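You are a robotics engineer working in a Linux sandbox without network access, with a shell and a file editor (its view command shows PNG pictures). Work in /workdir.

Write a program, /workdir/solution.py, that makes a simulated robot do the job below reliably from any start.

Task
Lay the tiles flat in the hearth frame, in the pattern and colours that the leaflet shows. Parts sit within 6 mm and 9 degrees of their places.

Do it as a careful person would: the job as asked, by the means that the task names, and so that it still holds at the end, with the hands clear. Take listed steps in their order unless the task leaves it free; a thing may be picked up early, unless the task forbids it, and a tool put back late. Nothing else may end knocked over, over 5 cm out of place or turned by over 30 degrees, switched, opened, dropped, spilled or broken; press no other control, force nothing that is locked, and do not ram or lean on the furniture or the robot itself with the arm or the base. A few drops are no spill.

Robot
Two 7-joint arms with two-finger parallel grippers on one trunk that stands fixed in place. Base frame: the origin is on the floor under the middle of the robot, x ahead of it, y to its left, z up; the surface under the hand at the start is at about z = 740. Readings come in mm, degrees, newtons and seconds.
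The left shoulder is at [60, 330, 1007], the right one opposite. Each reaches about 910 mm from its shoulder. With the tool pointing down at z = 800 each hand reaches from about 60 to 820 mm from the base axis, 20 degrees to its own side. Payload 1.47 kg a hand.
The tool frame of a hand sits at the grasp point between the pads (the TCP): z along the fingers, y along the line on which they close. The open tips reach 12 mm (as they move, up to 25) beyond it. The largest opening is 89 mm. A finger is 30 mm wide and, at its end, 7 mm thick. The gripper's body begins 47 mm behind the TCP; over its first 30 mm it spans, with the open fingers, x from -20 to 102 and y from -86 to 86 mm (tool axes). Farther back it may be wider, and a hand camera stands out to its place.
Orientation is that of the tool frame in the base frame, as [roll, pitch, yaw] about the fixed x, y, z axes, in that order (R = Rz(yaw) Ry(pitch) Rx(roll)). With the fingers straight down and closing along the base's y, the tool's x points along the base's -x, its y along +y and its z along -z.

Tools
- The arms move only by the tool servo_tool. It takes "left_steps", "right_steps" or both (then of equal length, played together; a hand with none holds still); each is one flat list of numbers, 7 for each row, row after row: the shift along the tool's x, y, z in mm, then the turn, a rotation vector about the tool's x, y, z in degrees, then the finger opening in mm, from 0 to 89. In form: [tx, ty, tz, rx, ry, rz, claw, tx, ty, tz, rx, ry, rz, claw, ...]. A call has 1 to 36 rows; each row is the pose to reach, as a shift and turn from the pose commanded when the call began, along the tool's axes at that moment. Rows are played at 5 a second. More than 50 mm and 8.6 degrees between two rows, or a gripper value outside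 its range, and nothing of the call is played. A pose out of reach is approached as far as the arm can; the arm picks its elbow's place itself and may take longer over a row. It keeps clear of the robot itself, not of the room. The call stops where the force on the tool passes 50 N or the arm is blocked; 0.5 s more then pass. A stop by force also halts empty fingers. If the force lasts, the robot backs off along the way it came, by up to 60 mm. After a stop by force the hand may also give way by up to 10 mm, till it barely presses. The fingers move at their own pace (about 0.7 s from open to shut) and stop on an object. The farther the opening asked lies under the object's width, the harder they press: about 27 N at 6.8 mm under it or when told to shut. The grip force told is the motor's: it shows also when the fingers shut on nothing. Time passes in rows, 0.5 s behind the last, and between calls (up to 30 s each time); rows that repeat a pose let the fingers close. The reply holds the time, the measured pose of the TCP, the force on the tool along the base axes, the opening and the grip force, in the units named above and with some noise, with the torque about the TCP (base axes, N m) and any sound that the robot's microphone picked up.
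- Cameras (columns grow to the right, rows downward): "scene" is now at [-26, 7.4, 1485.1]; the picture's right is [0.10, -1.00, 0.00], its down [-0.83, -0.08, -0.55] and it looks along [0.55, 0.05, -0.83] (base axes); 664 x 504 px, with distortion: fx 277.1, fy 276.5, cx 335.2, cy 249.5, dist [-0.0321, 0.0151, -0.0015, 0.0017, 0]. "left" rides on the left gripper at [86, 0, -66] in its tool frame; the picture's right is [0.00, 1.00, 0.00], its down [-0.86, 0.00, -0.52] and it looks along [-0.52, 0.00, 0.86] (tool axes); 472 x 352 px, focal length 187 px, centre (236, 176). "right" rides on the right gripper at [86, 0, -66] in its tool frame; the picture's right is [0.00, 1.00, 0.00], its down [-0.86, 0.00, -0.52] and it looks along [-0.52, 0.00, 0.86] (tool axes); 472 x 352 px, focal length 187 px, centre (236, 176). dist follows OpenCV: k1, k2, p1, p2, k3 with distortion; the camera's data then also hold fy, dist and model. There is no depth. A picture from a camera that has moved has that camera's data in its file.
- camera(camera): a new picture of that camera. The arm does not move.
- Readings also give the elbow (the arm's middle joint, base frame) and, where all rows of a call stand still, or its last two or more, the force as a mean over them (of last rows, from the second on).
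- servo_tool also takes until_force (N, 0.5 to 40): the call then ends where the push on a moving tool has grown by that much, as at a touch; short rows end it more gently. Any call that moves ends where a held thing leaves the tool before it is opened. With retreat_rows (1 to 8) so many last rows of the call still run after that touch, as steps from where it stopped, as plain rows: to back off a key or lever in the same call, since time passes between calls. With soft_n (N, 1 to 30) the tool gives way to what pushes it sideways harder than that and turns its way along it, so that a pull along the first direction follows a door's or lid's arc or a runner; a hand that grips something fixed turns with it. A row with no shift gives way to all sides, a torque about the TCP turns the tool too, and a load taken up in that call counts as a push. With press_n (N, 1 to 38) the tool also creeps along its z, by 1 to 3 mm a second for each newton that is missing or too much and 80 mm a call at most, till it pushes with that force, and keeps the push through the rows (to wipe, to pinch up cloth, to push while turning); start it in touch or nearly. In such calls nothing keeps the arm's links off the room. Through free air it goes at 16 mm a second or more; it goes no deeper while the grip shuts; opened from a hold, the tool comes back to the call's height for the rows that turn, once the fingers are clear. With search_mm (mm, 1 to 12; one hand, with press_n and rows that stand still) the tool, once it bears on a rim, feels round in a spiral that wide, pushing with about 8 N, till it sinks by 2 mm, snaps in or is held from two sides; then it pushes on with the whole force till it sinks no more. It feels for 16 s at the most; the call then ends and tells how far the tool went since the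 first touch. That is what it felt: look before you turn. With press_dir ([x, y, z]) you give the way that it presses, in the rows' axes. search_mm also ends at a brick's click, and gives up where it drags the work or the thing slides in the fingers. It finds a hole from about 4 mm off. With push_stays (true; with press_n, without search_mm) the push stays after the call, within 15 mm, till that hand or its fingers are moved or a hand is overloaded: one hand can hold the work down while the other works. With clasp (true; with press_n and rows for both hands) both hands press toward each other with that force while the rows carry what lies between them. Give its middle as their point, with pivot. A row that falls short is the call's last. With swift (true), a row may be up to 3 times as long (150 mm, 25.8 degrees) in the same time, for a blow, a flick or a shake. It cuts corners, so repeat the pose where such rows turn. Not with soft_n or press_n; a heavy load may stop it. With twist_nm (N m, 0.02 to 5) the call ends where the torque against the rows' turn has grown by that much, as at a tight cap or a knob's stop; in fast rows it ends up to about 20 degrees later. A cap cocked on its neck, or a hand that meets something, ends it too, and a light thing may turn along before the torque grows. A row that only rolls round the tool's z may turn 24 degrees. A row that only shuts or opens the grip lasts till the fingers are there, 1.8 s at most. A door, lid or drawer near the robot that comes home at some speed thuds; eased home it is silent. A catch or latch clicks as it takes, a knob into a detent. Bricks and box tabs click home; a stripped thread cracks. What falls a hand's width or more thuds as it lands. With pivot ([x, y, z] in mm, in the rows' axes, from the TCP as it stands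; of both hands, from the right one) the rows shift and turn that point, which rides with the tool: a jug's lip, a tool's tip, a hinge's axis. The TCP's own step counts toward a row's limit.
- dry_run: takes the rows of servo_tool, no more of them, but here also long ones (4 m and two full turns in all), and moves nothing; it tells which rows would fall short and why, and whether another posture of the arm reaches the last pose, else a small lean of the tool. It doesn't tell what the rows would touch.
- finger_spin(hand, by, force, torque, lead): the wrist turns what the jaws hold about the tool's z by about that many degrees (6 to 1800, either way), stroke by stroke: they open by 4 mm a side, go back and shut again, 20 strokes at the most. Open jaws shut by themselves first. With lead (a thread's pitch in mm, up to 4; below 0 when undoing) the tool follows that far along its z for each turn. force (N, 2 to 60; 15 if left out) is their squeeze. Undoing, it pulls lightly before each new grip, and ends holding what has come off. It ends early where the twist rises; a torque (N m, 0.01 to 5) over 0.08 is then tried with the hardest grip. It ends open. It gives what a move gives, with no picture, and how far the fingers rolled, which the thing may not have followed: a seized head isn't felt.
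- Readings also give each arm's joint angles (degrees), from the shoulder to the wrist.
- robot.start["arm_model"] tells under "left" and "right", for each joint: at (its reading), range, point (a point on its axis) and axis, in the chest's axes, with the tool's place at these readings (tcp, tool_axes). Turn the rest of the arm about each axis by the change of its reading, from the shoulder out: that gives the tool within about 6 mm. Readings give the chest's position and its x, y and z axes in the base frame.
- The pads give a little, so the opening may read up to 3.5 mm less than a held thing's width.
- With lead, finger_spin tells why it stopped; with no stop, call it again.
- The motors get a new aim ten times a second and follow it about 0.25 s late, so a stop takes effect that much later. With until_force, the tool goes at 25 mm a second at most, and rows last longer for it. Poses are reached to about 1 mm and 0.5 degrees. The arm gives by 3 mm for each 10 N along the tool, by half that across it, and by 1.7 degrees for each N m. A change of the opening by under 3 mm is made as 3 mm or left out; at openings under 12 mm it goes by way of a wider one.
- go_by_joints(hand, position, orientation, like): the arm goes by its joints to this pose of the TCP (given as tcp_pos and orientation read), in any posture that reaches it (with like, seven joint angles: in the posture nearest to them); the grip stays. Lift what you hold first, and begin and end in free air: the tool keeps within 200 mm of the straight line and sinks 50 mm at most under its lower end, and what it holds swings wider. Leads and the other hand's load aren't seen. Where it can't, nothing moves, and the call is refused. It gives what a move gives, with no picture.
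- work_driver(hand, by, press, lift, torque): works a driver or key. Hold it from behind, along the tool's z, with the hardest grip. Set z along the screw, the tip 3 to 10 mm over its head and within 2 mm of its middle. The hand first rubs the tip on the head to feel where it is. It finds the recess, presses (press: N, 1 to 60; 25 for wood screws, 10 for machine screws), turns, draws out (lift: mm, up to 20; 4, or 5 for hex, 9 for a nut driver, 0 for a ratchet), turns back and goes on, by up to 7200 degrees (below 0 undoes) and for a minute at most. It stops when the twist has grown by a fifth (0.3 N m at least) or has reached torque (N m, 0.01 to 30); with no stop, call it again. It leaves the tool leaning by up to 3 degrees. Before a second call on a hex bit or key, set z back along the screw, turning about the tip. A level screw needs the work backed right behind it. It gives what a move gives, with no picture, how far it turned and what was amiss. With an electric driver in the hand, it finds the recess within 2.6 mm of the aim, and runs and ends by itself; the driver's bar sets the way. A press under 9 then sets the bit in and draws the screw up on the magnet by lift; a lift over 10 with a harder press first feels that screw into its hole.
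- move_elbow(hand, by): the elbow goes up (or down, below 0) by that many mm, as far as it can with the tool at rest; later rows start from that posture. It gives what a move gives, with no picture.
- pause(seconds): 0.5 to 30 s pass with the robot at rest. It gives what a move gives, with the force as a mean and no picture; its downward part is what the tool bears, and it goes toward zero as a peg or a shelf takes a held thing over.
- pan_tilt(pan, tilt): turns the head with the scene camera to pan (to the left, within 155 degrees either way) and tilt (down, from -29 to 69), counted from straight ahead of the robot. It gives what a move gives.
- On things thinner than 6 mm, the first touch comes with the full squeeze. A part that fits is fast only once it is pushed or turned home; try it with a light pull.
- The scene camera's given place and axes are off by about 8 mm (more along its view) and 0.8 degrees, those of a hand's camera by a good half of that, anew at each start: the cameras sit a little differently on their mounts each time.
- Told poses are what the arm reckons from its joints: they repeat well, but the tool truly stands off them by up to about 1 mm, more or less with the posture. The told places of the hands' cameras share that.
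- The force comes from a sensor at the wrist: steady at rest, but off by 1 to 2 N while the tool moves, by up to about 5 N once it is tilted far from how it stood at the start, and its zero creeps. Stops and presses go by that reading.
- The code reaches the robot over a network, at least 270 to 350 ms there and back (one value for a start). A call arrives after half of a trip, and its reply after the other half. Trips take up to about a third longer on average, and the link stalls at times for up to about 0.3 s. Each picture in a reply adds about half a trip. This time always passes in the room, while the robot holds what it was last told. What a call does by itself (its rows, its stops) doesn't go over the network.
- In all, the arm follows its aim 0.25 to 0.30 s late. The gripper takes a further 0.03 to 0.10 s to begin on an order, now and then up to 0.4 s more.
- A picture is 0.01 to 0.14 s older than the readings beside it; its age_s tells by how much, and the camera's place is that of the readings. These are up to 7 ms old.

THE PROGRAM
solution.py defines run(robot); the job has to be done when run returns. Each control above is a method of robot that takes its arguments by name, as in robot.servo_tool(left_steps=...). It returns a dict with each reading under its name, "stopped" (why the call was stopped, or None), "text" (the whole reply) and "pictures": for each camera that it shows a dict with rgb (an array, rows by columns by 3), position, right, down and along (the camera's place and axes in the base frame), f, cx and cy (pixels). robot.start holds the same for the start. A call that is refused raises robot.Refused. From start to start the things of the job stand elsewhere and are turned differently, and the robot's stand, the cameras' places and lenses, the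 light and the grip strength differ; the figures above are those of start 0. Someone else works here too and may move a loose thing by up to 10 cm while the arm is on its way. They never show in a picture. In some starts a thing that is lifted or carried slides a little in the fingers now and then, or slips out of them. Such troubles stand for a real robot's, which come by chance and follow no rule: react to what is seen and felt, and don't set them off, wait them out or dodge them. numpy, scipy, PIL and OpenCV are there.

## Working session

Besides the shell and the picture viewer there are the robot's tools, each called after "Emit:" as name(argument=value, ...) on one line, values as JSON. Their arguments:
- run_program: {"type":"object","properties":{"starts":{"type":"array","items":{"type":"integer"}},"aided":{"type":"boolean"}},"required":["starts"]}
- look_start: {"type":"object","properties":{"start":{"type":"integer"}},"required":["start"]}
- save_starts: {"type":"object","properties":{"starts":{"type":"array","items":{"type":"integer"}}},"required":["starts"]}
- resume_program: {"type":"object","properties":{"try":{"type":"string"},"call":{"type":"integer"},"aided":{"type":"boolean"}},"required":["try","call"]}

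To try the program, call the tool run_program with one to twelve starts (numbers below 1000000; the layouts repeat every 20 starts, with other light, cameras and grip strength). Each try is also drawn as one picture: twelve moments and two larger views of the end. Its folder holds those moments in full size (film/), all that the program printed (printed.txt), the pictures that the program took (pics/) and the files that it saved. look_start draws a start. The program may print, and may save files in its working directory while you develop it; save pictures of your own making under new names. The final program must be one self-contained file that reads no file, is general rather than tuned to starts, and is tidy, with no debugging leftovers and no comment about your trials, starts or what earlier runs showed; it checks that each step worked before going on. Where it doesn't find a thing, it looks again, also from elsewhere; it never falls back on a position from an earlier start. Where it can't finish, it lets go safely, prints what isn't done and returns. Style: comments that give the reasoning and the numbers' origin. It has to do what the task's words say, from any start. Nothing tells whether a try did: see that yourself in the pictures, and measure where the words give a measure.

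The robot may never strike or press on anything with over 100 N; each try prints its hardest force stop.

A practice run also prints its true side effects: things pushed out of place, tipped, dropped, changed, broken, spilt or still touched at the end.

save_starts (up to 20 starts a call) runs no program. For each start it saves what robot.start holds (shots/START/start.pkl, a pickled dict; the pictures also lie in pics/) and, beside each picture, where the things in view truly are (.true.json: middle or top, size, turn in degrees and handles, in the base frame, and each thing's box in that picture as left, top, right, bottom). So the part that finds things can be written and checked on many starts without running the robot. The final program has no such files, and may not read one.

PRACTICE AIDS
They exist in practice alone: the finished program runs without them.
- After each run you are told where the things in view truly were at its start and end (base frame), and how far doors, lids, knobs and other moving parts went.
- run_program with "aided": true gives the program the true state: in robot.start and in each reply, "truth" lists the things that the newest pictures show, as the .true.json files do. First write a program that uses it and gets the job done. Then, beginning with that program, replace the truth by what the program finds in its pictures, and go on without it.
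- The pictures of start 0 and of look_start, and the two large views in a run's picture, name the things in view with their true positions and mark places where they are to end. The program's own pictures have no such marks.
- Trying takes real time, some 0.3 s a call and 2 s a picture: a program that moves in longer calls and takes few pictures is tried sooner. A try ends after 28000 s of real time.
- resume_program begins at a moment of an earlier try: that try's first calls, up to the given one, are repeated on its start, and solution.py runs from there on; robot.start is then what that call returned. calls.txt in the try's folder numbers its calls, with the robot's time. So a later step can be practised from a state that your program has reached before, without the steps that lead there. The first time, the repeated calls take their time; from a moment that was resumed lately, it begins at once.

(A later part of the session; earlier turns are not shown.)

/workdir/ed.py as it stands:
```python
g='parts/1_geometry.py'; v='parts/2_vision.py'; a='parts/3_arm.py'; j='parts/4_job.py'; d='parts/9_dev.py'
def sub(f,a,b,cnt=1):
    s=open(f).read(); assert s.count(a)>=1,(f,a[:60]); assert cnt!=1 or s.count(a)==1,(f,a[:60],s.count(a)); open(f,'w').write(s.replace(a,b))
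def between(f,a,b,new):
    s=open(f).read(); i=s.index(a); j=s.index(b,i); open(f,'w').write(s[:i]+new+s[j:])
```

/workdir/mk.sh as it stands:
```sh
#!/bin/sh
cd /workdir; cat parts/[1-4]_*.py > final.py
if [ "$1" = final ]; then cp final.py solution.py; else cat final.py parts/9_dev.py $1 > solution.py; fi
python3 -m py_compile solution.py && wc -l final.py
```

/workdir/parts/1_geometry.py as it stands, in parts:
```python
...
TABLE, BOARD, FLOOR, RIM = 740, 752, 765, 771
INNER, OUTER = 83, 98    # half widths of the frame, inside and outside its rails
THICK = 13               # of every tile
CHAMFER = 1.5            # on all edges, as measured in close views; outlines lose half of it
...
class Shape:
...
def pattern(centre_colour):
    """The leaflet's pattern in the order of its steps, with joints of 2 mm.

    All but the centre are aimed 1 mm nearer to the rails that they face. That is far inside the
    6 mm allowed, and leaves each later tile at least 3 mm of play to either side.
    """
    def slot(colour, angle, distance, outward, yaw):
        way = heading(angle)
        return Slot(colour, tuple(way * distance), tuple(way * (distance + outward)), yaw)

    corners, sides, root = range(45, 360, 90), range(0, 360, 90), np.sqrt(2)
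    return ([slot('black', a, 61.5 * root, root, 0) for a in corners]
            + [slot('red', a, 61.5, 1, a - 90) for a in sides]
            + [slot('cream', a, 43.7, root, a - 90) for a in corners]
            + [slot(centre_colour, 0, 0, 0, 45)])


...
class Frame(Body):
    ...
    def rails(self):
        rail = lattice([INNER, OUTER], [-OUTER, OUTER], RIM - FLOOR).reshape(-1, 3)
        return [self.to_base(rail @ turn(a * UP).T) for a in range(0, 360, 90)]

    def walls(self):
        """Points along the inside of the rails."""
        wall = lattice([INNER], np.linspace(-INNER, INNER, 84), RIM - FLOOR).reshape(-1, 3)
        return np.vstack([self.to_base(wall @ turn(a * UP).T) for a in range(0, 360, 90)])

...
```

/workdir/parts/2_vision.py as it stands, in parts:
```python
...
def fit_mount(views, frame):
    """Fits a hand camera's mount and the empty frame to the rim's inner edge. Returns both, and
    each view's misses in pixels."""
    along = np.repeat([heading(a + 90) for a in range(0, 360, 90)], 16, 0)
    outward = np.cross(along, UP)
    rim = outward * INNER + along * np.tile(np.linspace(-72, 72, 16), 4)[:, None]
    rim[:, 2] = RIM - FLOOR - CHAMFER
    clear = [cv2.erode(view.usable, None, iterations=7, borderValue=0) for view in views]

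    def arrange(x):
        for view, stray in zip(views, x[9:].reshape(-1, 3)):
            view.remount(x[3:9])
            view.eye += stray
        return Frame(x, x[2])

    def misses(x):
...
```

```bash
cd /workdir && sed -n 331,800p parts/4_job.py
```

```text
        play, length = self.clearance(ideal, shifts, tiles), np.linalg.norm(shifts, axis=1)
        if play.max() < .8:
            return None
        entry = shifts[(np.minimum(play, 4) - .1 * length).argmax()]
        end = shifts[(np.minimum(play, .8) - .1 * length).argmax()]
        return self.frame.to_local([ideal.p + entry, ideal.p + end])

    def free_spot(self, tile, arm):
        """An open place on the board that this hand reaches, and the one nearer the frame too."""
        spots = self.board.grid[::3, ::3].reshape(-1, 3) + UP * (BOARD + 40)
        spots = spots[self.board.beyond(spots) < -tile.shape.radius - 15]
        room = np.min([self.frame.ring(spots) - OUTER]
                      + [apart(spots, other.p) - other.shape.radius for other in self.others(tile)], 0)
        layer = min(self.arms, key=lambda arm: apart(arm.shoulder, self.frame.p))
        lacking = [max(0, 25 - arm.spare_reach(spot)) * 3 + max(0, 25 - layer.spare_reach(spot))
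                   + max(0, 260 - apart(spot, arm.shoulder)) for spot in spots]
        cost = (8 * np.maximum(0, tile.shape.radius + 25 - room) + 3 * np.array(lacking)
                + .15 * apart(spots, tile.p) + np.maximum(0, self.board.beyond(spots) + 70))
        return at_height(spots[cost.argmin()], BOARD)

    # -------------------------------------------------------------------------------- acting

    def carry_height(self, tile):
        """The TCP's height that takes the held tile over everything else by 10 mm."""
        highest = max([RIM + 7] + [other.top for other in self.others(tile)])
        return highest + 10 + self.arm.p[2] - min(tile.corners[:, 2].min(), self.arm.p[2] - 25)

    def take(self, tile, grasp):
        """Grips a tile and tells whether the hold is true."""
        arm, axis = self.arm, tool_axes(grasp.yaw, grasp.tilt)[:, 2]
        above = grasp.p - axis * (max(tile.top + 6 + tip(grasp.width) - grasp.p[2], 10) / -axis[2])
        arm.travel(above + 12 * UP, grasp.yaw, grasp.tilt, gap=grasp.opening)
        arm.settle(above, grasp.yaw, grasp.tilt)
        if arm.move(grasp.p, grasp.yaw, grasp.tilt, step=3, hold=2, until_force=4):
            if (grasp.p - arm.p) @ axis > grasp.depth - 2.5:
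                raise Mishap(f'a finger came down on something by the {tile.shape.name}')
            arm.move(arm.p - axis * (1 + tip(grasp.width) - tip(grasp.opening)))
        arm.set_fingers(0)
        if arm.gap < 8 or abs(arm.gap - grasp.width) > 12:
            raise Mishap(f'the fingers missed the {tile.shape.name}')
        arm.holding, tile.checked = tile, False
        self.hold = Body(arm.to_local(tile.p), arm.R.T @ tile.R)
        return grasp.true and abs(arm.gap - grasp.width) < 2.5 and abs(arm.p[2] - grasp.p[2]) < 2

    def carried(self):
        """The held tile, moved to where the hand has it."""
        arm, tile = self.arm, self.arm.holding
        tile.p, tile.R, tile.flat = arm.to_base(self.hold.p), arm.R @ self.hold.R, False
        return tile

    def check_hold(self, view):
        """Measures how the tile sits in the fingers, which let it slide across their closing line."""
        arm, tile = self.arm, self.carried()
        match = Match(tile.colour, [view], self.frame, self.others(tile))
        fine = match.scorers(tile.p)[1]

        def likely(p, R):    # sinking looks much like sliding, but has far less room
            pitch = np.degrees(R[:, :, 2] @ arm.R[:, 0] - tile.R[:, 2] @ arm.R[:, 0])
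            return fine(p, R) - ((p - tile.p) @ arm.R) ** 2 @ [.0006, .015, .015] - .0005 * pitch ** 2

        slides = np.arange(-20, 20, .5)[:, None] * arm.R[:, 0]
        p, R, _ = climb(likely, tile.p + slides, np.tile(tile.R, (len(slides), 1, 1)),
                        [1.5, 1, 1], [0, 4, 0], 11, arm.R)
        seen = Tile(tile.colour, p, R)
        # Seen at a slant, gloss can bleach half of the tile's top.
        if match.certainty(seen) < LIKELY / 2 or match.sharpness(p[None], R[None])[0] < .75 \
                or np.linalg.norm(seen.tilt) > 8:
            raise Mishap(f'the {tile.shape.name} sits askew in the fingers')
        return arm.to_local(p)

    def lay(self, tile, grasp, slot, yaw):
        """Takes the held tile to its slot, lowers it and lets go."""
        arm, others = self.arm, self.others(tile)
        height, before = self.carry_height(tile), self.frame
        # The pads have squared the tile and centred it between them.
        self.hold = Body(self.hold.p * [1, 0, 1], tool_axes(grasp.yaw).T @ tile.R)
        held, dodge, way = self.hold.p, np.zeros(3), self.way_in(slot, others)

        def tcp(place, z):
            return at_height(place + dodge - tool_axes(yaw) @ held, z)

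        arm.travel(tcp(self.frame.to_base(way[0]), height), yaw, height=height, step=30, hold=2)
        for _ in range(4):
            # Tile and frame are measured in one picture, so the arm's own error drops out.
            view = arm.snap()
            held = self.check_hold(view)
            self.track_frame([view], 8)
            yaw, before = yaw + self.frame.yaw - before.yaw, self.frame
            entry, end = self.frame.to_base(way)

            # It is let go just over the floor, or higher where a finger would meet a neighbour.
            around = Body(at_height(end, 0), tool_axes(yaw)).to_local(self.ground(end, others))
            across = abs(around[:, 1]) - grasp.width / 2
            under = (abs(around[:, 0]) < 20) & (across > -2) & (across < 17)
            low = max(FLOOR + THICK / 2 + self.hold.p[2] + .8,
                      -around[under, 2].min() + 1.2 + tip(grasp.width))

            arm.settle(tcp(entry, height - 5), yaw)
            # Coming down on the rim or on a neighbour ends 5 mm too high or more.
            if not arm.feel(tcp(entry, low)) or arm.p[2] < low + 2.5:
                break
            arm.move(at_height(arm.p, height), hold=2)
            dodge = 2 * heading(RANDOM.uniform(0, 360))
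        else:
            raise Mishap(f'the {tile.shape.name} does not go into its place')
        arm.move(tcp(end, max(low, arm.p[2])), yaw, LEVEL, step=2, hold=2)
        self.carried()
        self.let_go(grasp.width + 8)
        tile.p, tile.R, tile.flat = end, turn((self.frame.yaw + slot.yaw) * UP), True

    def let_go(self, opening):
        arm = self.arm
        arm.holding = None
        arm.set_fingers(opening)
        arm.move(arm.p - 30 * arm.R[:, 2])

    def set_aside(self):
        """Puts the held tile down on an open part of the board, so that it ends flat."""
        arm, tile = self.arm, self.carried()
        spot, height = self.free_spot(tile, arm), self.carry_height(tile)
        # The hand turns its camera toward the board's inside, and tilts to level the tile.
        yaw = min(range(0, 360, 15), key=lambda yaw: self.awkwardness(arm, spot + 30 * UP, yaw)
                  + .1 * abs(arm.twist(spot, yaw) - arm.twist(arm.p, arm.roll)))
        tilt = LEVEL if tile.on_edge else turn((yaw - arm.roll) * UP) @ (arm.tilt - tile.tilt)
        tilt = tilt * min(1, 15 / max(np.linalg.norm(tilt), 1))
        R = tool_axes(yaw, tilt)
        hanging = self.hold.to_base(tile.shape.corners) @ R.T
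        p = at_height(spot - R @ self.hold.p, BOARD + max(-hanging[:, 2].min(), tip(arm.gap)))
        arm.travel(p + 12 * UP, yaw, tilt, height=max(height, p[2] + 40), step=25, hold=2)
        arm.feel(p - 15 * UP)
        self.carried()
        if tile.on_edge:    # one finger sweeps through its top, across its faces, to tip it over
            arm.holding = None
            arm.set_fingers(89)
            arm.move(at_height(arm.p, tile.top - 7 + tip(89)))
            way = tile.R[:, 2] * np.sign(tile.R[:, 2] @ arm.R[:, 1])
            arm.move(arm.p + 62 * heading(bearing(way)), step=6, until_force=10)
            self.stale = True
        self.let_go(arm.gap + 16)
        tile.p, tile.R, tile.flat = at_height(tile.p, BOARD + THICK / 2), turn(tile.yaw * UP), True

    def slide(self, tile, goal, swing):
        """Shifts and turns a tile where it lies: in the fingers, if there is room for them."""
        arm = self.arm
        grasps = [grasp for grasp in self.grasps(tile, [arm]) if grasp.true]
        if not grasps:
            return self.drag(tile, goal, swing)
        grasp = min(grasps, key=lambda grasp: grasp.cost + .3 * abs(wrap(grasp.yaw - arm.roll)))
        self.take(tile, grasp)
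        arm.settle(at_height(goal, arm.p[2] + .8), grasp.yaw + swing, step=2)
        self.carried().flat = True
        self.let_go(grasp.width + 8)

    def drag(self, tile, goal, swing=0):
        """Slides a tile that can't be gripped, with the finger tips pressed on its top. They
        hold on it only a little better than it does on the floor, so it takes a firm press."""
        arm, triangle = self.arm, tile.shape.period == 360
        # Two tips apart can turn a tile too, but a triangle has room for the shut ones only.
        gap, spot = (0, tile.to_base([0, -5, 0])) if triangle else (16, tile.p)
        spot = at_height(spot, tile.top + tip(gap))
        yaw = min((tile.yaw, tile.yaw + 180), key=lambda yaw: self.awkwardness(arm, spot, yaw))
        tilt = arm.lean_for(spot)
        arm.travel(spot + 6 * UP, yaw, tilt, gap=gap, hold=3)
        tile.checked = False
        if not arm.feel(spot - 16 * UP, force=2):
            raise Mishap(f'the {tile.shape.name} is not where it was')
        way = at_height(goal - tile.p, 0)
        way *= 1 + 1 / max(np.linalg.norm(way), 2)    # the arm gives by about 1 mm
        press = 8 if triangle else 15
        arm.move(arm.p, hold=3, press_n=press)
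        arm.move(arm.p + way, yaw + swing, step=2, hold=2, press_n=press)
        arm.move(arm.p + 30 * UP)
        tile.p = tile.p + way / 2

    def handle(self, tile, slots):
        """Lays a tile in one of the slots, or brings it a step nearer to that."""
        plans = self.plans(tile, slots, self.arms)
        if plans:
            arm, yaw = self.use(plans[0][1].arm), plans[0][1].yaw
        else:
            arm = self.use(min(self.arms, key=lambda arm: apart(arm.shoulder, tile.p)))
            yaw = min(range(0, 360, 30), key=lambda yaw: self.awkwardness(arm, tile.p, yaw))
        self.inspect(tile, yaw)
        if tile in self.seats().values():
            return
        slots = [slot for slot in slots if self.way_in(slot, self.others(tile)) is not None]
        plans = self.plans(tile, slots, [arm])
        if not plans:
            shifts = lattice(*[np.arange(-15, 16, 3)] * 2).reshape(-1, 3)
            room = self.clearance(tile, shifts, self.others(tile)) - .1 * np.linalg.norm(shifts, axis=1)
            self.drag(tile, tile.p + shifts[(room + RANDOM.uniform(0, 1, len(room))).argmax()])
            self.setbacks += 1
            return
        _, grasp, slot, yaw = min(plans, key=lambda plan: plan[0] + .3 * abs(wrap(plan[1].yaw - yaw)))
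        if self.take(tile, grasp) and slot:
            self.lay(tile, grasp, slot, yaw)
            self.inspect(tile, yaw)
            if tile in self.seats().values():
                self.setbacks = 0
        else:
            self.set_aside()

    def review(self, tiles):
        """Measures the frame and these tiles in it from close by, from four sides."""
        arm = self.use(min(self.arms, key=lambda arm: apart(arm.shoulder, self.frame.p)))
        views = [arm.look(at_height(self.frame.to_base([x * 45, y * 45, 0]), 925), -90 * arm.sign, lean=22)
                 for x, y in ((1, 1), (-1, 1), (-1, -1), (1, -1))]
        self.track_frame(views, 15)
        for tile in tiles:
            self.update(tile, *self.measure(tile, views, 6))

    def faults(self):
        """The slots whose tile is missing or is not safely within 6 mm and 9 degrees."""
        seats = self.seats()
        return [slot for slot in self.slots if slot not in seats
                or np.any(np.greater(self.frame.error(seats[slot], slot.place, slot.yaw), (4.5, 6.5)))]

    def next_step(self):
        """Does the most urgent thing. Returns False when nothing is left to do."""
        seats = self.seats()
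        unlaid = [slot for slot in self.slots if slot not in seats]
        due = [slot for slot in unlaid if slot.colour == unlaid[0].colour]

        strays = [tile for tile in self.tiles if tile not in seats.values() and self.on_frame(tile)]
        if strays:
            tile = max(strays, key=lambda tile: tile.top)
            self.handle(tile, [slot for slot in due if slot.colour == tile.colour])
            return True

        unchecked = [tile for tile in seats.values() if not tile.checked]
        if unchecked:
            self.review(unchecked)
            return True

        faults = self.faults()
        for slot, tile in seats.items():    # a tile off its aim would crowd the next ones
            off, askew = self.frame.error(tile, slot.aim, slot.yaw)
            crowding = unlaid and (off > 2.2 or askew > 3.5) and self.nudges.get(slot, 0) < 2
            if crowding or slot in faults and self.nudges.get(slot, 0) < 5:
                self.nudges[slot] = self.nudges.get(slot, 0) + 1
                self.use(max(self.arms, key=lambda arm: min(arm.spare_reach(tile.p), 20) + (arm is self.arm)))
                self.slide(tile, self.frame.to_base(slot.aim),
                           wrap(self.frame.yaw + slot.yaw - tile.yaw, tile.shape.period))
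                self.inspect(tile, self.arm.roll)
                return True

        if not due:
            return False
        loose = [tile for tile in self.tiles if tile.colour == due[0].colour and tile not in seats.values()]
        if not loose:
            raise Mishap(f'no loose {SHAPES[due[0].colour].name} is in sight')
        due = [slot for slot in due if self.way_in(slot, self.tiles) is not None]
        if not due:
            self.nudges.clear()
            raise Mishap('the laid tiles leave no room for the next')

        def rank(tile):    # those that can reach the fewest slots first, before these are gone
            plans = self.plans(tile, due, self.arms)
            choice = len({plan[2] for plan in plans if plan[2]})
            return (plans[0][0] if plans else 2000) + 80 * (choice or len(due))

        self.handle(min(loose, key=rank), due)
        return True

    def recover(self):
        """Frees the hand, setting down what it holds, and lifts it clear."""
        arm = self.arm
        if arm.holding:
            try:
                self.set_aside()
            except Mishap as mishap:
                print(f'Setback: {mishap}.')
        if arm.holding:
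            arm.feel(at_height(arm.p, TABLE + 15))
        arm.holding = None
        arm.set_fingers(arm.gap + 10)
        arm.move(arm.in_reach(at_height(arm.p, max(arm.p[2], TRAVEL)), arm.tilt))
        if self.setbacks > 1:
            arm.park()

    def work(self):
        # 13 tiles take 13 steps; the rest is for slips and for tiles that are moved.
        confirmed = False
        for _ in range(120):
            try:
                if self.stale:
                    self.survey()
                if self.next_step():
                    confirmed = False
                elif confirmed:
                    return
                else:
                    self.review(list(self.seats().values()))
                    confirmed = True
            except Mishap as mishap:
                print(f'Setback: {mishap}.')
                self.stale, confirmed = True, False
                self.setbacks += 1
                if self.setbacks > 12:
                    return
                with suppress(Mishap):
                    self.recover()


def run(robot):
    job = Job(robot)
    try:
        job.get_ready()
        job.work()
    except (Mishap, robot.Refused) as trouble:
        print(f'Stopping: {trouble}.')
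    if job.arm:
        with suppress(Mishap, robot.Refused):
            job.recover()
        with suppress(Mishap, robot.Refused):
            job.arm.park()
    faults = [SHAPES[slot.colour].name for slot in job.faults()]
    if not job.slots:
        print('Not done: no tile is laid.')
    elif faults:
        print(f'Not done: missing or out of place: {", ".join(faults)}.')
    else:
        print('All 13 tiles lie in their places.')
```

```bash
cd /workdir && cat off.py && echo ------ && cat ev_o2.py && echo ------ && cat ev_h.py && echo ----- && cat c3.py && echo ---- && cat tr.sh && ls runs
```

```text
import json,glob,os,pickle,numpy as np,cv2
from PIL import Image
from final import *
def pic(f):
    j=json.load(open(f[:-4]+'.json')); j={k:(np.array(v) if isinstance(v,list) else v) for k,v in j.items()}
    j['rgb']=np.array(Image.open(f).convert('RGB')); j['file']=f; return j
def pics(run,cam='*'):
    return [f for f in sorted(glob.glob(f'/workdir/runs/{run}/pics/*_{cam}.png')) if not os.path.basename(f).startswith('000')]
def draw(v,polys,s=3,col=(0,255,0),img=None):
    if img is None: img=cv2.resize(v.picture['rgb'][...,::-1].copy(),None,fx=s,fy=s,interpolation=cv2.INTER_CUBIC)
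    for P in polys:
        cv2.polylines(img,[np.int32(((v.project(P)+.5)*s-.5)*16)],True,col,1,cv2.LINE_AA,4)
    return img
def tiledraw(v,t,s=3,col=(0,255,0),img=None):
    c=t.corners;n=len(c)//2
    return draw(v,[c[:n],c[n:]]+[c[[i,i+n]] for i in range(n)],s,col,img)
class Rec:
    def __init__(s,run):
        s.rec=pickle.load(open(f'/workdir/runs/{run}/rec.pkl','rb')); s.idx={}
        for f in pics(run):
            j=json.load(open(f[:-4]+'.json')); s.idx[(tuple(j['position']),tuple(j['along']),j['age_s'])]=f
        s.cache={}; s.dz=1.8*(int(run[:3])<=11)
    def view(s,d):
        p=d['pic']; f=s.idx[(tuple(np.array(p['position']).tolist()),tuple(np.array(p['along']).tolist()),p['age_s'])]
        if f not in s.cache:
            v=View(dict(pic(f),truth=p.get('truth')),d['white'],np.zeros(6),d['offset'],d['gap']); v.eye,v.axes=d['eye']-UP*s.dz,d['axes']; s.cache[f]=v
        return s.cache[f]
def T(t): return Tile(*t)
------
from off import *
from lab import trueframe,truetiles
import sys,time,final,types,inspect,textwrap
np.set_printoptions(precision=2,suppress=True)
CL=[]; _c=final.climb
def climb(*a,**k): r=_c(*a,**k); CL.append(r); return r
final.climb=climb
D=[]
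for run in ('011_start0','011_start6','011_start7','011_start12'):
    R=Rec(run)
    for r in R.rec:
        if r['kind']!='hold' or (run=='011_start6' and r['n'] not in (67,105,143,210,520)) or r['n']>700: continue
        v=R.view(r['views'][0]); tf=trueframe(v.picture['truth']); t=T(r['tile']); tt=truetiles(v.picture['truth']); O=[T(o) for o in r['others']]
        c=[u for u in tt if u.colour==t.colour and apart(u.p,t.p)<30 and u.p[2]>783]
        if c and tf is not None: D.append((v,tf,t,tt,O,c[0],Body(*r['arm']),Frame(*r['frame'])))
def test(name):
    E=[]
    for v,tf,t,tt,O,u,arm,fr in D:
      arm.holding=t
      job=types.SimpleNamespace(arm=arm,frame=fr,carried=lambda:t,others=lambda x:O)
      try: Job.check_hold(job,v)
      except Mishap: pass
      seen=Tile(t.colour,*CL[-1][:2])
      for k in range(2):
        f0=Frame(tf.p+np.r_[RANDOM.normal(0,1.2,2),0],tf.yaw+RANDOM.normal(0,.3))
        laid=[Tile(w.colour,at_height(f0.to_base(tf.to_local(w.p)),FLOOR+6.5),f0.R@tf.R.T@w.R,True) for w in tt if w.flat and tf.ring(w.p)<83 and w.p[2]<775]
        f,fit=final.fit_hearth([v],f0,laid,8,[seen]+[o for o in O if not(o.flat and fr.ring(o.p)<83)])
        ef=f.to_base(tf.to_local(u.p))-u.p
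        E.append([*((seen.p-u.p-ef)@arm.R)[:2],wrap(f.yaw-tf.yaw,90),t.colour=='black'])
    E=np.array(E); b=E[:,3]>0
    print(name,'black mean',E[b,:3].mean(0),'rms',np.sqrt((E[b,:3]**2).mean(0)),'max',abs(E[b,:3]).max(0),'| rest mean',E[~b,:3].mean(0),'rms',np.sqrt((E[~b,:3]**2).mean(0)),'max',abs(E[~b,:3]).max(0))
if __name__=='__main__':
  _r=final.ramp
  for lo,hi in ((3,7),(1,3),(0,1)):
    final.ramp=lambda x,a,b: _r(x,lo,hi) if (a,b)==(3,7) else _r(x,a,b)
    test((lo,hi))
------
# evaluate frame tracking against truth
from off import *
from lab import trueframe,truetiles
import sys,time
np.set_printoptions(precision=1,suppress=True)
for run in sys.argv[1:]:
    R=Rec(run); out={}
    for r in R.rec:
        if r['kind']!='hearth' or r['spread']>20: continue
        R.cache={}; V=[R.view(d) for d in r['views']]; tf=trueframe(V[-1].picture['truth'])
        if tf is None: continue
        tt=truetiles(V[-1].picture['truth'])
        # prior: the truth, disturbed
        laid=[];hid=[T(t) for t in r['hiding']]
        fr=Frame(tf.p+np.r_[RANDOM.normal(0,1.5,2),0],tf.yaw+RANDOM.normal(0,.7))
        for t in r['laid']:
            t=T(t); u=min([u for u in tt if u.colour==t.colour],key=lambda u:apart(u.p,t.p),default=t)
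            if apart(u.p,t.p)>8: u=t
            laid.append(Tile(t.colour,at_height(fr.to_base(tf.to_local(u.p)),FLOOR+6.5),fr.R@tf.R.T@u.R,True))
        t0=time.time(); f,fit=fit_hearth(V,fr,laid,r['spread'],hid)
        ref=V[0].eye*[1,1,0]; near=min([t.p for t in hid if tf.ring(t.p)<90] or [tf.p],key=lambda p:apart(p,ref))
        e=f.to_base(tf.to_local(near))-near
        out.setdefault(len(V),[]).append([r['n'],e[0],e[1],wrap(f.yaw-tf.yaw,90),fit*10,time.time()-t0])
    for k,x in sorted(out.items()):
        x=np.array(x); print(run,k,len(x),'mean',x.mean(0)[1:],'std',x.std(0)[1:4],'minfit',x[:,4].min().round(1),'worst',x[np.linalg.norm(x[:,1:3]-np.median(x[:,1:3],0),axis=1).argmax(),:4])
-----
from off import *
import final,re,inspect
np.set_printoptions(precision=2,suppress=True)
src=inspect.getsource(final.fit_mount).replace("points = arrange(x).to_base(rim)","points = arrange(x[:-1]).to_base(rim+outward*x[-1])").replace("frame = arrange(x)\n","frame = arrange(x[:-1])\n").replace("np.ones(3 * len(views))]","np.ones(3 * len(views)),50]").replace("return x[3:9], arrange(x), misses(x)","return x[3:9], arrange(x[:-1]), misses(x), x[-1], edges").replace('def fit_mount','def fm2')
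exec(src,final.__dict__)
for run in ('011_start0','011_start6','011_start7','011_start12'):
  L=open(f'runs/{run}/trace.txt').read().split('\n'); rims=[l for l in L if ' rim ' in l]; cal=[l for l in L if 'calibrated' in l]
  for l,c in zip(rims,cal):
    cam=c.split('calibrated ')[1].split()[0]; x,y,yaw=map(float,re.findall(r'-?\d+\.?\d*',l.split('rim')[1])[:3]); oz=float(re.findall(r'-?\d+\.?\d*',c.split(cam)[1])[2])
    F=pics(run,cam); fr=Frame((x,y),yaw); v0=View(pic(F[0]),gap=89); w=floor_colour(v0,fr)
    V=[View(pic(f),w,gap=89,offset=np.array([0,0,oz])) for f in F[1:8]]
    m,f2,mis=fit_mount(V,fr); m2,f3,mis2,d,edges=final.fm2(V,fr)
    along = np.repeat([heading(a + 90) for a in range(0, 360, 90)], 16, 0); outward = np.cross(along, UP)
    rim = outward * INNER + along * np.tile(np.linspace(-72, 72, 16), 4)[:, None] + UP * (RIM - FLOOR)
    sh=np.concatenate([(((v.eye-f3.to_base(rim))*(outward@f3.R.T)).sum(1)<0)[e[0]] for v,e in zip(V,edges)]); M=np.concatenate(mis2)
    print(run,cam,oz,m[:3],np.concatenate(mis).std().round(2),'| inner',round(d,2),(m2-m)[:3],M.std().round(2),'shown',sh.mean().round(2),M[sh].mean().round(2),M[~sh].mean().round(2))
----
#!/bin/sh
# tr.sh run from to : compact trace
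awk -v a=$2 -v b=$3 '{n=substr($1,2)+0} n>=a && n<=b' runs/$1/trace.txt | sed -e 's/ t[0-9]*\]/]/; s/  */ /g; s/\[ /[/g; s/ \]/]/g; s/ [0-9.]*s$//; s/truetilt /tt/; s/ tilt 0 flat/ F/' | cut -c1-${4:-175}
002_start4
003_start0
004_start0
005_start0
006_start0
006_start2
006_start20
006_start4
007_start0
007_start1
007_start2
008_start6
009_start6
010_start0
010_start6
011_start0
011_start12
011_start6
011_start7
012_start0
012_start12
012_start14
012_start6
012_start7
013_start7
```

```bash
cd /workdir && ./tr.sh 012_start14 520 770 170 | grep -v hearth | head -150
```

```text
[525] locate 7 cream [387.2 38.8 775.6] yaw -123.1 tilt 79 ODD ov 0.70 cert 0.66 flat 0.78 free +0.36 (tilt 79 dz 4.1) | err [5.4 -9.2 5.1] -160.1 tt79
[525] locate 7 cream [389.2 39.5 778.8] yaw -123.2 tilt 77 ODD ov 0.69 cert 0.68 flat 0.59 free +0.44 (tilt 77 dz 7.3) | err [7.4 -8.5 8.3] -160.2 tt79
[525] locate 7 cream [383.1 33.7 780.5] yaw -174.5 tilt 22 ODD ov 0.67 cert 0.55 flat 0.86 free +0.22 (tilt 22 dz 9.0) | err [1.4 -14.2 10.] 148.5 tt79
[525] locate 7 cream [381.1 37.6 781.1] yaw -154.0 tilt 74 ODD ov 0.91 cert 1.32 flat 0.69 free +0.86 (tilt 74 dz 9.6) | err [-0.6 -10.4 10.6] 169.0 tt79
[525] survey done 14
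[525] HANDLE cream [381.1 37.6 781.1] yaw -154.0 tilt 74 ODD 2
[529] locate 2 cream [381.2 37.5 780.3] yaw -155.2 tilt 76 ODD ov 0.93 cert 1.27 flat 1.00 free +0.55 (tilt 76 dz 8.8) | err [-0.6 -10.4 9.8] 167.8 tt79
[533] locate 4 cream [381.5 37.6 780.7] yaw 23.4 tilt 77 ODD ov 0.93 cert 1.23 flat 0.78 free +0.78 (tilt 77 dz 9.2) | err [-0.3 -10.3 10.2] -13.6 tt79
[533] take left cost 192 [374. 34.1 778.4] yaw 11 twist 54 [-0. -0.] w 21.7 open 28 depth 9.4 False
[539] taken False gap 12.9 off [-0.5 0.2 0.3]
[539] ASIDE
[541] feel True [0.5 -0.3 14.] F [0.4 -0.2 1.] T [0.01 0.02 0.02]
[546] SURVEY
[560] locate 7 cream [418.8 -71.8 762.] yaw 0.8 tilt 90 ODD ov 0.76 cert 0.72 flat 1.04 free +0.14 (tilt 90 dz 3.5) | err [-3. -8.3 8.5] 46.8 tt90
[560] locate 7 cream [411.3 -79.7 758.5] yaw 179.2 F ov 0.64 cert 0.58 flat 1.06 free +0.03 (tilt 4 dz 1.9) | err [-10.5 -16.2 5.] -134.8 tt90
[560] locate 7 cream [411.4 -79.6 758.5] yaw 179.2 F ov 0.64 cert 0.58 flat 1.02 free +0.03 (tilt 6 dz 2.5) | err [-10.5 -16.2 5.] -134.8 tt90
[560] locate 7 cream [839. 116.5 777.7] yaw 8.3 tilt 44 ODD ov 0.00 cert 0.00 flat 0.25 free +0.12 (tilt 44 dz 6.2) | err [316.3 56.2 6.2] 143.3 tt0
[560] locate 7 cream [411.3 -79.5 758.5] yaw 178.9 F ov 0.64 cert 0.58 flat 1.04 free +0.03 (tilt 6 dz 2.3) | err [-10.6 -16. 5.] -135.1 tt90
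[560] survey done 14
[560] REVIEW 10
[568] locate 4 black [552. 152. 771.5] yaw -89.9 F ov 0.88 cert 1.08 flat 1.37 free +0.02 (tilt 1 dz 0.7) | err [-0. -0. 0.] 0.1 tt0
[568] locate 4 black [427.7 152.1 771.5] yaw -90.6 F ov 0.87 cert 0.92 flat 1.31 free +0.06 (tilt 4 dz -0.5) | err [-0.3 0.1 0.] -0.6 tt0
[568] locate 4 black [428.1 29.4 771.5] yaw -90.1 F ov 0.94 cert 1.12 flat 1.40 free +0.02 (tilt 3 dz 1.3) | err [-0.9 1.4 0.] -0.1 tt0
[568] locate 4 black [552. 28.7 771.5] yaw -89.8 F ov 0.91 cert 0.96 flat 1.35 free +0.04 (tilt 4 dz -0.6) | err [-0. -0.3 0.] 0.2 tt0
[568] locate 4 red [552.3 91.4 771.5] yaw 89.7 F ov 0.94 cert 1.24 flat 1.55 free +0.10 (tilt 1 dz 1.5) | err [0.3 -0.6 0.] -0.3 tt0
[568] locate 4 red [489.8 152.9 771.5] yaw -179.7 F ov 0.94 cert 1.18 flat 1.48 free +0.09 (tilt 1 dz 1.7) | err [-0.2 0.9 0.] 0.3 tt0
[568] locate 4 red [428. 89.3 771.5] yaw -89.5 F ov 0.94 cert 1.17 flat 1.52 free +0.09 (tilt 1 dz 1.5) | err [-1. 0.3 0.] 0.5 tt0
[568] locate 4 red [490.7 31.1 771.5] yaw -179.9 F ov 0.95 cert 1.30 flat 1.62 free +0.08 (tilt 1 dz 1.5) | err [-0.3 0.1 0.] -0.9 tt0
[568] locate 4 cream [458.7 60.2 771.5] yaw 135.8 F ov 0.83 cert 1.00 flat 1.58 free +0.18 (tilt 1 dz 2.1) | err [0.3 0.1 0.] -0.2 tt0
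[568] locate 4 cream [521.7 60.3 771.5] yaw -135.8 F ov 0.86 cert 1.04 flat 1.58 free +0.17 (tilt 2 dz 1.6) | err [-1. -0. 0.] -0.8 tt0
[568] SLIDE red [490.7 31.1 771.5] yaw -179.9 F [0. -2.3] 0.4
[568] DRAG red [490.7 31.1 771.5] yaw -179.9 F [0. -2.3] 0.4
[570] feel True [-0. 0.2 16.] F [-0.7 0.1 0.6] T [0.01 -0.08 0.]
[577] locate 2 red [493.3 32.2 775.6] yaw -179.6 tilt 1 ODD ov 0.90 cert 1.54 flat 1.66 free +0.13 (tilt 1 dz 4.1) | err [2.3 1.2 4.1] -0.6 tt0
[581] locate 4 red [490.8 31.6 771.5] yaw 0.1 F ov 0.96 cert 1.18 flat 1.57 free +0.07 (tilt 3 dz 2.0) | err [-0.2 0.6 0.] -0.9 tt0
[581] SEAT red [-0.2 1.7] [1.7 0.2]
[581] HANDLE cream [570.5 -119.2 758.5] yaw -15.8 F 2
[585] locate 2 cream [570.9 -118.3 758.5] yaw -16.4 F ov 0.95 cert 1.46 flat 1.83 free +0.12 (tilt 5 dz 2.2) | err [0.1 -0.5 0.] -0.4 tt0
[585] take left cost 0 [570.9 -118.3 784.5] yaw -16 twist 25 [-0. -0.] w 27.4 open 39 depth 5.5 True
[589] taken True gap 27.7 off [0.6 0.2 1.]
[589] lay [31.9 31.9] yaw -45
[591] hold [-1.7 -0.2 0.3] pitch 3.1 score 0.64 cert 0.66 gap 27.7 | err [-0.9 2.3 -0.8] -0.8 tt1
[593] feel False [-0.1 -0.7 -0.1]
[600] locate 2 cream [521.8 122.1 771.5] yaw -45.3 F ov 0.91 cert 1.57 flat 1.76 free +0.03 (tilt 1 dz 1.0) | err [-0.9 0.4 0.] -0.3 tt0
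[600] SEAT cream [0.1 -2.] [2. 0.9]
[600] HANDLE cream [411.3 -79.5 758.5] yaw 178.9 F 1
[604] locate 2 cream [412.6 -65.1 758.5] yaw -1.0 F ov 0.63 cert 0.58 flat 0.99 free +0.02 (tilt 4 dz -1.3) | err [-9.3 -1.6 5.] 45.0 tt90
[608] locate 4 cream [412.7 -65. 758.5] yaw -0.7 F ov 0.62 cert 0.49 flat 1.03 free +0.02 (tilt 2 dz 1.2) | err [-9.2 -1.5 5.] 45.3 tt90
[608] PRINT Setback: the triangle is not where it was.
[610] SURVEY
[624] locate 7 cream [411.9 -72.4 767.6] yaw -1.6 tilt 86 ODD ov 0.93 cert 1.30 flat 0.78 free +0.76 (tilt 86 dz -3.9) | err [-9.9 -8.9 14.1] 44.4 tt90
[624] survey done 14
[624] REVIEW 11
[632] locate 4 black [552.1 151.9 771.5] yaw -0.5 F ov 0.89 cert 1.13 flat 1.38 free +0.02 (tilt 1 dz 0.7) | err [0.1 -0.1 0.] -0.5 tt0
[632] locate 4 black [427.9 152.3 771.5] yaw -0.7 F ov 0.90 cert 1.01 flat 1.36 free +0.04 (tilt 5 dz -0.5) | err [-0.1 1.3 0.] -0.7 tt0
[632] locate 4 black [428.3 29.4 771.5] yaw -90.4 F ov 0.93 cert 1.09 flat 1.40 free +0.02 (tilt 4 dz 1.1) | err [-0.7 1.4 0.] -0.4 tt0
[632] locate 4 black [552.2 28.4 771.5] yaw 89.7 F ov 0.91 cert 1.02 flat 1.38 free +0.04 (tilt 3 dz -0.2) | err [0.2 -0.6 0.] -0.3 tt0
[632] locate 4 red [552.4 91.3 771.5] yaw -89.8 F ov 0.93 cert 1.23 flat 1.53 free +0.11 (tilt 2 dz 1.4) | err [0.4 -0.7 0.] 0.2 tt0
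[632] locate 4 red [489.8 152.7 771.5] yaw -180.0 F ov 0.95 cert 1.23 flat 1.48 free +0.07 (tilt 1 dz 1.5) | err [-0.2 0.7 0.] 0.0 tt0
[632] locate 4 red [428.2 89.5 771.5] yaw 90.7 F ov 0.94 cert 1.23 flat 1.55 free +0.09 (tilt 2 dz 1.6) | err [-0.8 0.5 0.] 0.7 tt0
[632] locate 4 red [490.5 31.1 771.5] yaw -0.0 F ov 0.94 cert 1.36 flat 1.67 free +0.06 (tilt 2 dz 1.5) | err [-0.5 0.1 0.] -1.0 tt0
[632] locate 4 cream [522.4 121.1 771.5] yaw -45.8 F ov 0.89 cert 1.14 flat 1.61 free +0.11 (tilt 2 dz 1.8) | err [-0.3 -0.6 0.] -0.8 tt0
[632] locate 4 cream [459.1 60.3 771.5] yaw 135.5 F ov 0.85 cert 1.05 flat 1.63 free +0.17 (tilt 2 dz 1.8) | err [0.6 0.1 0.] -0.5 tt0
[632] locate 4 cream [522.1 60.5 771.5] yaw -135.0 F ov 0.86 cert 1.09 flat 1.63 free +0.15 (tilt 3 dz 1.5) | err [-1.6 0.2 0.] 0.0 tt0
[632] SLIDE cream [522.4 121.1 771.5] yaw -45.8 F [-0.3 2.3] 1.1
[632] DRAG cream [522.4 121.1 771.5] yaw -45.8 F [-0.3 2.3] 1.1
[634] feel True [-0.3 0.1 16.] F [0. 0.1 0.4] T [0.01 0.02 0.]
[641] locate 2 cream [522.2 122. 771.5] yaw -45.2 F ov 0.89 cert 1.53 flat 1.74 free +0.05 (tilt 5 dz 0.8) | err [-1.4 0.3 0.] -0.2 tt0
[641] SEAT cream [-0. -1.6] [1.6 0.5]
[641] HANDLE cream [411.9 -72.4 767.6] yaw -1.6 tilt 86 ODD 1
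[645] locate 2 cream [414.3 -72.6 774.4] yaw 179.4 tilt 90 ODD ov 0.88 cert 1.28 flat 0.71 free +0.80 (tilt 90 dz 2.9) | err [-8.6 -9.1 20.9] -134.6 tt90
[649] locate 4 cream [413. -65.5 758.5] yaw -0.5 F ov 0.62 cert 0.46 flat 0.92 free +0.02 (tilt 4 dz 1.2) | err [-9.8 -2. 5.] 45.5 tt90
[649] PRINT Setback: the triangle is not where it was.
[653] SURVEY
[667] locate 7 cream [411.9 -72.2 768.] yaw -1.4 tilt 88 ODD ov 0.92 cert 1.33 flat 0.73 free +0.84 (tilt 88 dz -3.5) | err [-11. -8.7 14.5] 44.6 tt90
[667] survey done 14
[667] REVIEW 11
[675] locate 4 black [552.3 152.1 771.5] yaw 0.3 F ov 0.89 cert 1.05 flat 1.36 free +0.02 (tilt 1 dz 0.8) | err [0.3 0.1 0.] 0.3 tt0
[675] locate 4 black [428. 152.2 771.5] yaw -0.1 F ov 0.90 cert 0.97 flat 1.33 free +0.05 (tilt 4 dz -0.9) | err [0. 1.2 0.] -0.1 tt0
[675] locate 4 black [428.4 29.4 771.5] yaw 89.8 F ov 0.91 cert 1.10 flat 1.39 free +0.03 (tilt 5 dz -0.1) | err [-0.6 1.4 0.] -0.2 tt0
[675] locate 4 black [552.4 28.3 771.5] yaw -89.8 F ov 0.90 cert 1.05 flat 1.40 free +0.03 (tilt 3 dz 0.6) | err [0.4 -0.7 0.] 0.2 tt0
[675] locate 4 red [552.6 91.3 771.5] yaw 90.0 F ov 0.94 cert 1.24 flat 1.53 free +0.11 (tilt 1 dz 1.8) | err [0.6 -0.7 0.] -0.0 tt0
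[675] locate 4 red [490.1 153. 771.5] yaw 0.2 F ov 0.94 cert 1.18 flat 1.47 free +0.08 (tilt 2 dz 1.3) | err [0.1 1. 0.] 0.2 tt0
[675] locate 4 red [428.4 89.5 771.5] yaw 90.6 F ov 0.94 cert 1.21 flat 1.54 free +0.09 (tilt 1 dz 1.5) | err [-0.6 0.5 0.] 0.6 tt0
[675] locate 4 red [490.7 31.1 771.5] yaw -179.9 F ov 0.94 cert 1.34 flat 1.65 free +0.05 (tilt 1 dz 1.1) | err [-0.3 0.1 0.] -0.9 tt0
[675] locate 4 cream [522.2 121.5 771.5] yaw -45.6 F ov 0.89 cert 1.20 flat 1.63 free +0.12 (tilt 1 dz 1.9) | err [-1.5 -0.2 0.] -0.6 tt0
[675] locate 4 cream [459.2 60.5 771.5] yaw 136.0 F ov 0.87 cert 1.08 flat 1.65 free +0.17 (tilt 2 dz 1.6) | err [0.7 0.4 0.] 0.0 tt0
[675] locate 4 cream [521.8 60.3 771.5] yaw -135.2 F ov 0.87 cert 1.06 flat 1.61 free +0.18 (tilt 2 dz 1.6) | err [-1.9 0. 0.] -0.2 tt0
[675] SLIDE red [490.7 31.1 771.5] yaw -179.9 F [-0.1 -2.2] 0.1
[675] DRAG red [490.7 31.1 771.5] yaw -179.9 F [-0.1 -2.2] 0.1
[677] feel True [-0.2 0.4 15.8] F [-0.6 0.2 0.7] T [0.02 -0.07 0.01]
[684] locate 2 red [493.4 32. 776.1] yaw 0.3 tilt 3 ODD ov 0.90 cert 1.52 flat 1.66 free +0.12 (tilt 3 dz 4.6) | err [2.4 1. 4.6] -0.7 tt0
[688] locate 4 red [491. 31.6 771.5] yaw 0.2 F ov 0.96 cert 1.21 flat 1.59 free +0.04 (tilt 3 dz 1.9) | err [0. 0.6 0.] -0.8 tt0
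[688] SEAT red [-0.3 1.5] [1.5 0.]
[688] HANDLE cream [411.9 -72.2 768.] yaw -1.4 tilt 88 ODD 1
[692] locate 2 cream [412. -72. 768.1] yaw 0.2 tilt 85 ODD ov 0.91 cert 1.31 flat 0.68 free +0.81 (tilt 85 dz -3.4) | err [-10.9 -8.5 14.6] 46.2 tt90
[696] locate 4 cream [412.3 -74.6 765.3] yaw 179.2 tilt 73 ODD ov 0.82 cert 0.76 flat 0.60 free +0.62 (tilt 73 dz -6.2) | err [-10.5 -11.1 11.8] -134.8 tt90
[696] take left cost 157 [412.3 -74.7 778.4] yaw 179 twist -132 [-0. -0.] w 20.0 open 32 depth 7.4 False
[700] taken False gap 12.9 off [0.4 0.9 0.1]
[700] ASIDE
[702] feel True [0.4 -0.4 13.2] F [0. 0. 0.6] T [-0.04 0. 0.]
[707] SURVEY
[721] locate 7 cream [398.3 -66.1 758.5] yaw 43.2 F ov 0.92 cert 1.38 flat 1.63 free +0.02 (tilt 5 dz 1.9) | err [-0.2 1. 0.] -0.8 tt0
[721] survey done 14
[721] REVIEW 11
[729] locate 4 black [552.3 151.7 771.5] yaw -0.4 F ov 0.88 cert 1.07 flat 1.35 free +0.04 (tilt 0 dz 1.1) | err [0.3 -0.3 0.] -0.4 tt0
[729] locate 4 black [428.4 152.1 771.5] yaw 179.4 F ov 0.89 cert 1.02 flat 1.36 free +0.03 (tilt 4 dz -0.9) | err [-0.6 1.1 0.] -0.6 tt0
[729] locate 4 black [428.4 29.1 771.5] yaw 180.0 F ov 0.93 cert 1.13 flat 1.40 free +0.02 (tilt 3 dz -0.2) | err [-0.6 1.1 0.] -0.0 tt0
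[729] locate 4 black [552.4 28.5 771.5] yaw 179.9 F ov 0.90 cert 0.99 flat 1.36 free +0.04 (tilt 3 dz -0.4) | err [0.4 -0.5 0.] -0.1 tt0
[729] locate 4 red [552.7 91.2 771.5] yaw -90.1 F ov 0.93 cert 1.24 flat 1.54 free +0.13 (tilt 1 dz 1.8) | err [0.7 -0.8 0.] -0.1 tt0
[729] locate 4 red [490.1 152.6 771.5] yaw -180.0 F ov 0.94 cert 1.20 flat 1.47 free +0.06 (tilt 1 dz 1.2) | err [0.1 0.6 0.] 0.0 tt0
[729] locate 4 red [428.5 89.1 771.5] yaw 90.5 F ov 0.95 cert 1.19 flat 1.52 free +0.09 (tilt 1 dz 1.5) | err [-0.5 0.1 0.] 0.5 tt0
[729] locate 4 red [490.8 30.9 771.5] yaw 0.3 F ov 0.94 cert 1.32 flat 1.64 free +0.06 (tilt 2 dz 1.7) | err [-0.2 -0.1 0.] -0.7 tt0
[729] locate 4 cream [522.3 121.4 771.5] yaw -45.4 F ov 0.87 cert 1.12 flat 1.60 free +0.12 (tilt 1 dz 2.0) | err [-1.4 -0.3 0.] -0.4 tt0
[729] locate 4 cream [459.4 60.3 771.5] yaw 136.1 F ov 0.85 cert 1.06 flat 1.64 free +0.17 (tilt 2 dz 1.6) | err [0.9 1.1 0.] 0.1 tt0
[729] locate 4 cream [521.9 60.1 771.5] yaw -134.7 F ov 0.88 cert 1.07 flat 1.60 free +0.20 (tilt 1 dz 2.1) | err [-1.8 -0.2 0.] 0.3 tt0
[729] HANDLE cream [398.3 -66.1 758.5] yaw 43.2 F 1
[733] locate 2 cream [399.8 -66.2 758.5] yaw 43.2 F ov 0.93 cert 1.37 flat 1.81 free +0.10 (tilt 4 dz 2.3) | err [1.3 0.9 0.] -0.8 tt0
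[733] take left cost 0 [399.8 -66.2 784.5] yaw 43 twist 93 [-0. -0.] w 27.4 open 39 depth 5.5 True
[737] taken True gap 27.7 off [0.2 0.2 0.2]
[737] lay [-31.9 31.9] yaw 45
[739] hold [-1.6 -0.4 0.2] pitch 1.0 score 1.06 cert 0.89 gap 27.7 | err [-0.2 -0.1 -0.7] 0.0 tt0
[742] feel False [-0.2 -0.9 0.5]
[749] locate 2 cream [460. 122.9 771.5] yaw 45.0 F ov 0.94 cert 1.50 flat 1.73 free +0.07 (tilt 5 dz 1.2) | err [0.7 -0.8 0.] 0.0 tt0
[749] SEAT cream [1.1 -0.8] [1.4 0.1]
[749] HANDLE blue [650.6 38.9 758.5] yaw -90.1 F 1
[753] locate 2 blue [649.6 40.9 758.5] yaw -0.4 F ov 0.92 cert 1.32 flat 1.67 free +0.00 (tilt 2 dz 0.6) | err [-0.4 0.9 0.] -0.4 tt0
[753] take left cost 2 [649.6 40.9 781.3] yaw 90 twist 116 [-0. -0.] w 56.0 open 68 depth 5.5 True
[757] taken True gap 55.8 off [-0.1 -0.2 0.2]
[757] lay [0. 0.] yaw 405
[758] STOP stopped in row 8 (left hand): the held thing left the tool; the commanded pose is now the measured one
[758] PRINT Setback: the tile slipped out of the fingers.
[760] SURVEY
```

```bash
cd /workdir && rm -rf parts_v3 && cp -r parts parts_v3 && cat ev_l.py && cat lab.py | head -40 && head -5 runs/012_start7/calls.txt | cut -c1-300 && python3 - <<'E'
from ed import *
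# ---- fix 1
sub(g,"INNER, OUTER = 83, 98 ","INNER, OUTER = 82, 98 ")
sub(v,"    rim[:, 2] = RIM - FLOOR - CHAMFER\n","    rim[:, 2] = RIM - FLOOR\n")
between(g,'    """The leaflet\'s pattern in the order','    def slot(colour',
'''    """The leaflet's pattern in the order of its steps: joints of 2 mm, and 1 mm along the rails.

    All but the centre are aimed a little outward. That is far inside the 6 mm allowed, and
    leaves the oblongs 2.5 mm of play to either side and the centre 3 mm.
    """
''')
sub(g,"61.5 * root, root, 0)","61.5 * root, .5 * root, 0)")
sub(g,"slot('red', a, 61.5, 1, a - 90)","slot('red', a, 61.5, .5, a - 90)")
sub(g,"slot('cream', a, 43.7, root, a - 90)","slot('cream', a, 43.7, 1, a - 90)")
sub(g,"np.linspace(-INNER, INNER, 84)","np.linspace(-INNER, INNER, 83)")
sub(j,"end = shifts[(np.minimum(play, .8) - .1 * length).argmax()]","end = shifts[(np.minimum(play, .4) - .1 * length).argmax()]")
E
./mk.sh
```

```text
# close looks against truth
from off import *
from lab import trueframe,truetiles
from ev_s import alltruth
import sys,time,final
np.set_printoptions(precision=1,suppress=True)
CL=[]; _c=final.climb
def climb(*a,**k): r=_c(*a,**k); CL.append(r); return r
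final.climb=climb
def board(r):
    b=Board.__new__(Board); steps=np.arange(-400,401,4); b.grid=lattice(steps,steps)+r['board'][0]+[400,400,0]; b.distance=np.float64(r['board'][1]); return b
if __name__=='__main__':
 for run in sys.argv[1:]:
    R=Rec(run); G={}; cnt={}
    for r in R.rec:
        if r['kind']!='locate' or len(r['views'])>4: continue
        key=(r['colour'],tuple((r['near'][:2]/25).round()),len(r['views'])); cnt[key]=cnt.get(key,0)+1
        if cnt[key]>2: continue
        if len(R.cache)>8: R.cache={}
        V=[R.view(d) for d in r['views']]; tt=alltruth(V); job=Job.__new__(Job); job.frame=Frame(*r['frame']); job.board=board(r); O=[T(t) for t in r['others']]
        m=Match(r['colour'],V,job.frame,O); t=job.locate(m,r['near'],r['spread'],O); c=m.certainty(t); fr,fl=CL[-2:]; free=Tile(t.colour,*fr[:2])
        u=min([u for u in tt if u.colour==t.colour],key=lambda u:apart(u.p,r['near']),default=None)
        s=f"  {r['n']} {len(V)}v {t.colour} flat={t.flat} c{c:.2f} ov{m.overlap(t):.2f} free+{fr[2]-fl[2]:.2f} tilt {np.linalg.norm(free.tilt):.0f} dz {free.p[2]-fl[0][2]:.0f}"
        if u is None or apart(u.p,r['near'])>25: print(s,'ABSENT'); continue
        if t.flat!=u.flat or not u.flat or c<.75 or apart(u.p,t.p)>3.5: print(s,'true',u.tt,t.p-u.p,round(wrap(t.yaw-u.yaw,t.shape.period)))
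        if u.flat and t.flat: G.setdefault((t.colour,job.frame.ring(t.p)<83),[]).append([*(t.p-u.p)[:2],wrap(t.yaw-u.yaw,t.shape.period),c*10,(fr[2]-fl[2])*100])
    for k,x in sorted(G.items()): x=np.array(x); print(run,k[0],'in' if k[1] else 'out',len(x),'mean',x.mean(0)[:3],'std',x.std(0)[:3],'cert',x[:,3].min().round(1),'free+',x[:,4].max().round(),flush=True)
from off import *
import sys
CO={'square tile':'black','oblong tile':'red','triangle tile':'cream','centre tile':'blue','spare tile':'green'}
def truetiles(truth):
    out=[]
    for u in truth or []:
        if u['name'] in CO:
            c=CO[u['name']]; y=u['yaw']-(45 if c=='cream' else 0)
            t=Tile(c,np.array(u['centre'])+[0,0,.5]+(13.7*heading(u['yaw']+45) if c=='cream' else 0),turn(y*UP),u['tilt']<2); out.append(t)
    return out
def trueframe(truth):
    for u in truth or []:
        if 'frame' in u['name']: return Frame(u['centre'],wrap(u['yaw'],90))
def allviews(R):
    seen={}
    for r in R.rec:
        for d in r['views']:
            k=d['pic']['n']
            if k not in seen: seen[k]=1; yield r,d
def samples(run,every=3):
    R=Rec(run); S={}
    for i,(r,d) in enumerate(allviews(R)):
        if i%every: continue
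        R.cache={}; v=R.view(d); tt=truetiles(v.picture['truth']); fr=trueframe(v.picture['truth'])
        if fr is None: continue
        level=v.rgb.mean(2)+4; a=(v.rgb[...,0]-v.rgb[...,1])/level; b=(v.rgb[...,1]-v.rgb[...,2])/level
        wood=v.colours['wood']; br=np.log(level/np.median(level[wood*v.usable>.8].tolist() or level))
        F=np.dstack([a,b,br,level]); sil={t:v.silhouette(t.corners) for t in tt}; tot=sum(sil.values())
        def add(name,m,er=2):
            m=(cv2.erode(np.uint8(m),None,iterations=er)>0)&(v.usable>0); x=F[m]
            if len(x): S.setdefault(name,[]).append(x[RANDOM.integers(0,len(x),min(len(x)//8+1,300))])
        for t in tt:
            if not t.flat: continue
            n=len(t.shape.outline); top=v.silhouette(t.corners[:n]); alone=tot==1
            add(t.colour+' top'+(' in' if fr.ring(t.p)<83 else ''),top*alone); add(t.colour+' side',(sil[t]-top==1)*alone,2)
        add('floor',v.silhouette(fr.to_base(np.c_[rectangle(160,160),[0]*4]))*v.silhouette(fr.to_base(np.c_[rectangle(160,160),[6]*4]))*(tot==0),3)
        add('rail',(sum(v.silhouette(x) for x in fr.rails())>0)*(tot==0))
    return {k:np.vstack(x) for k,x in S.items()}
if __name__=='__main__':
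    out={r:samples(r) for r in sys.argv[1:]}; pickle.dump(out,open('v/samples.pkl','wb'))
1 1.1 s servo_tool
2 3.6 s go_by_joints
3 4.9 s servo_tool
4 7.7 s go_by_joints
5 8.0 s camera
1478 final.py
```

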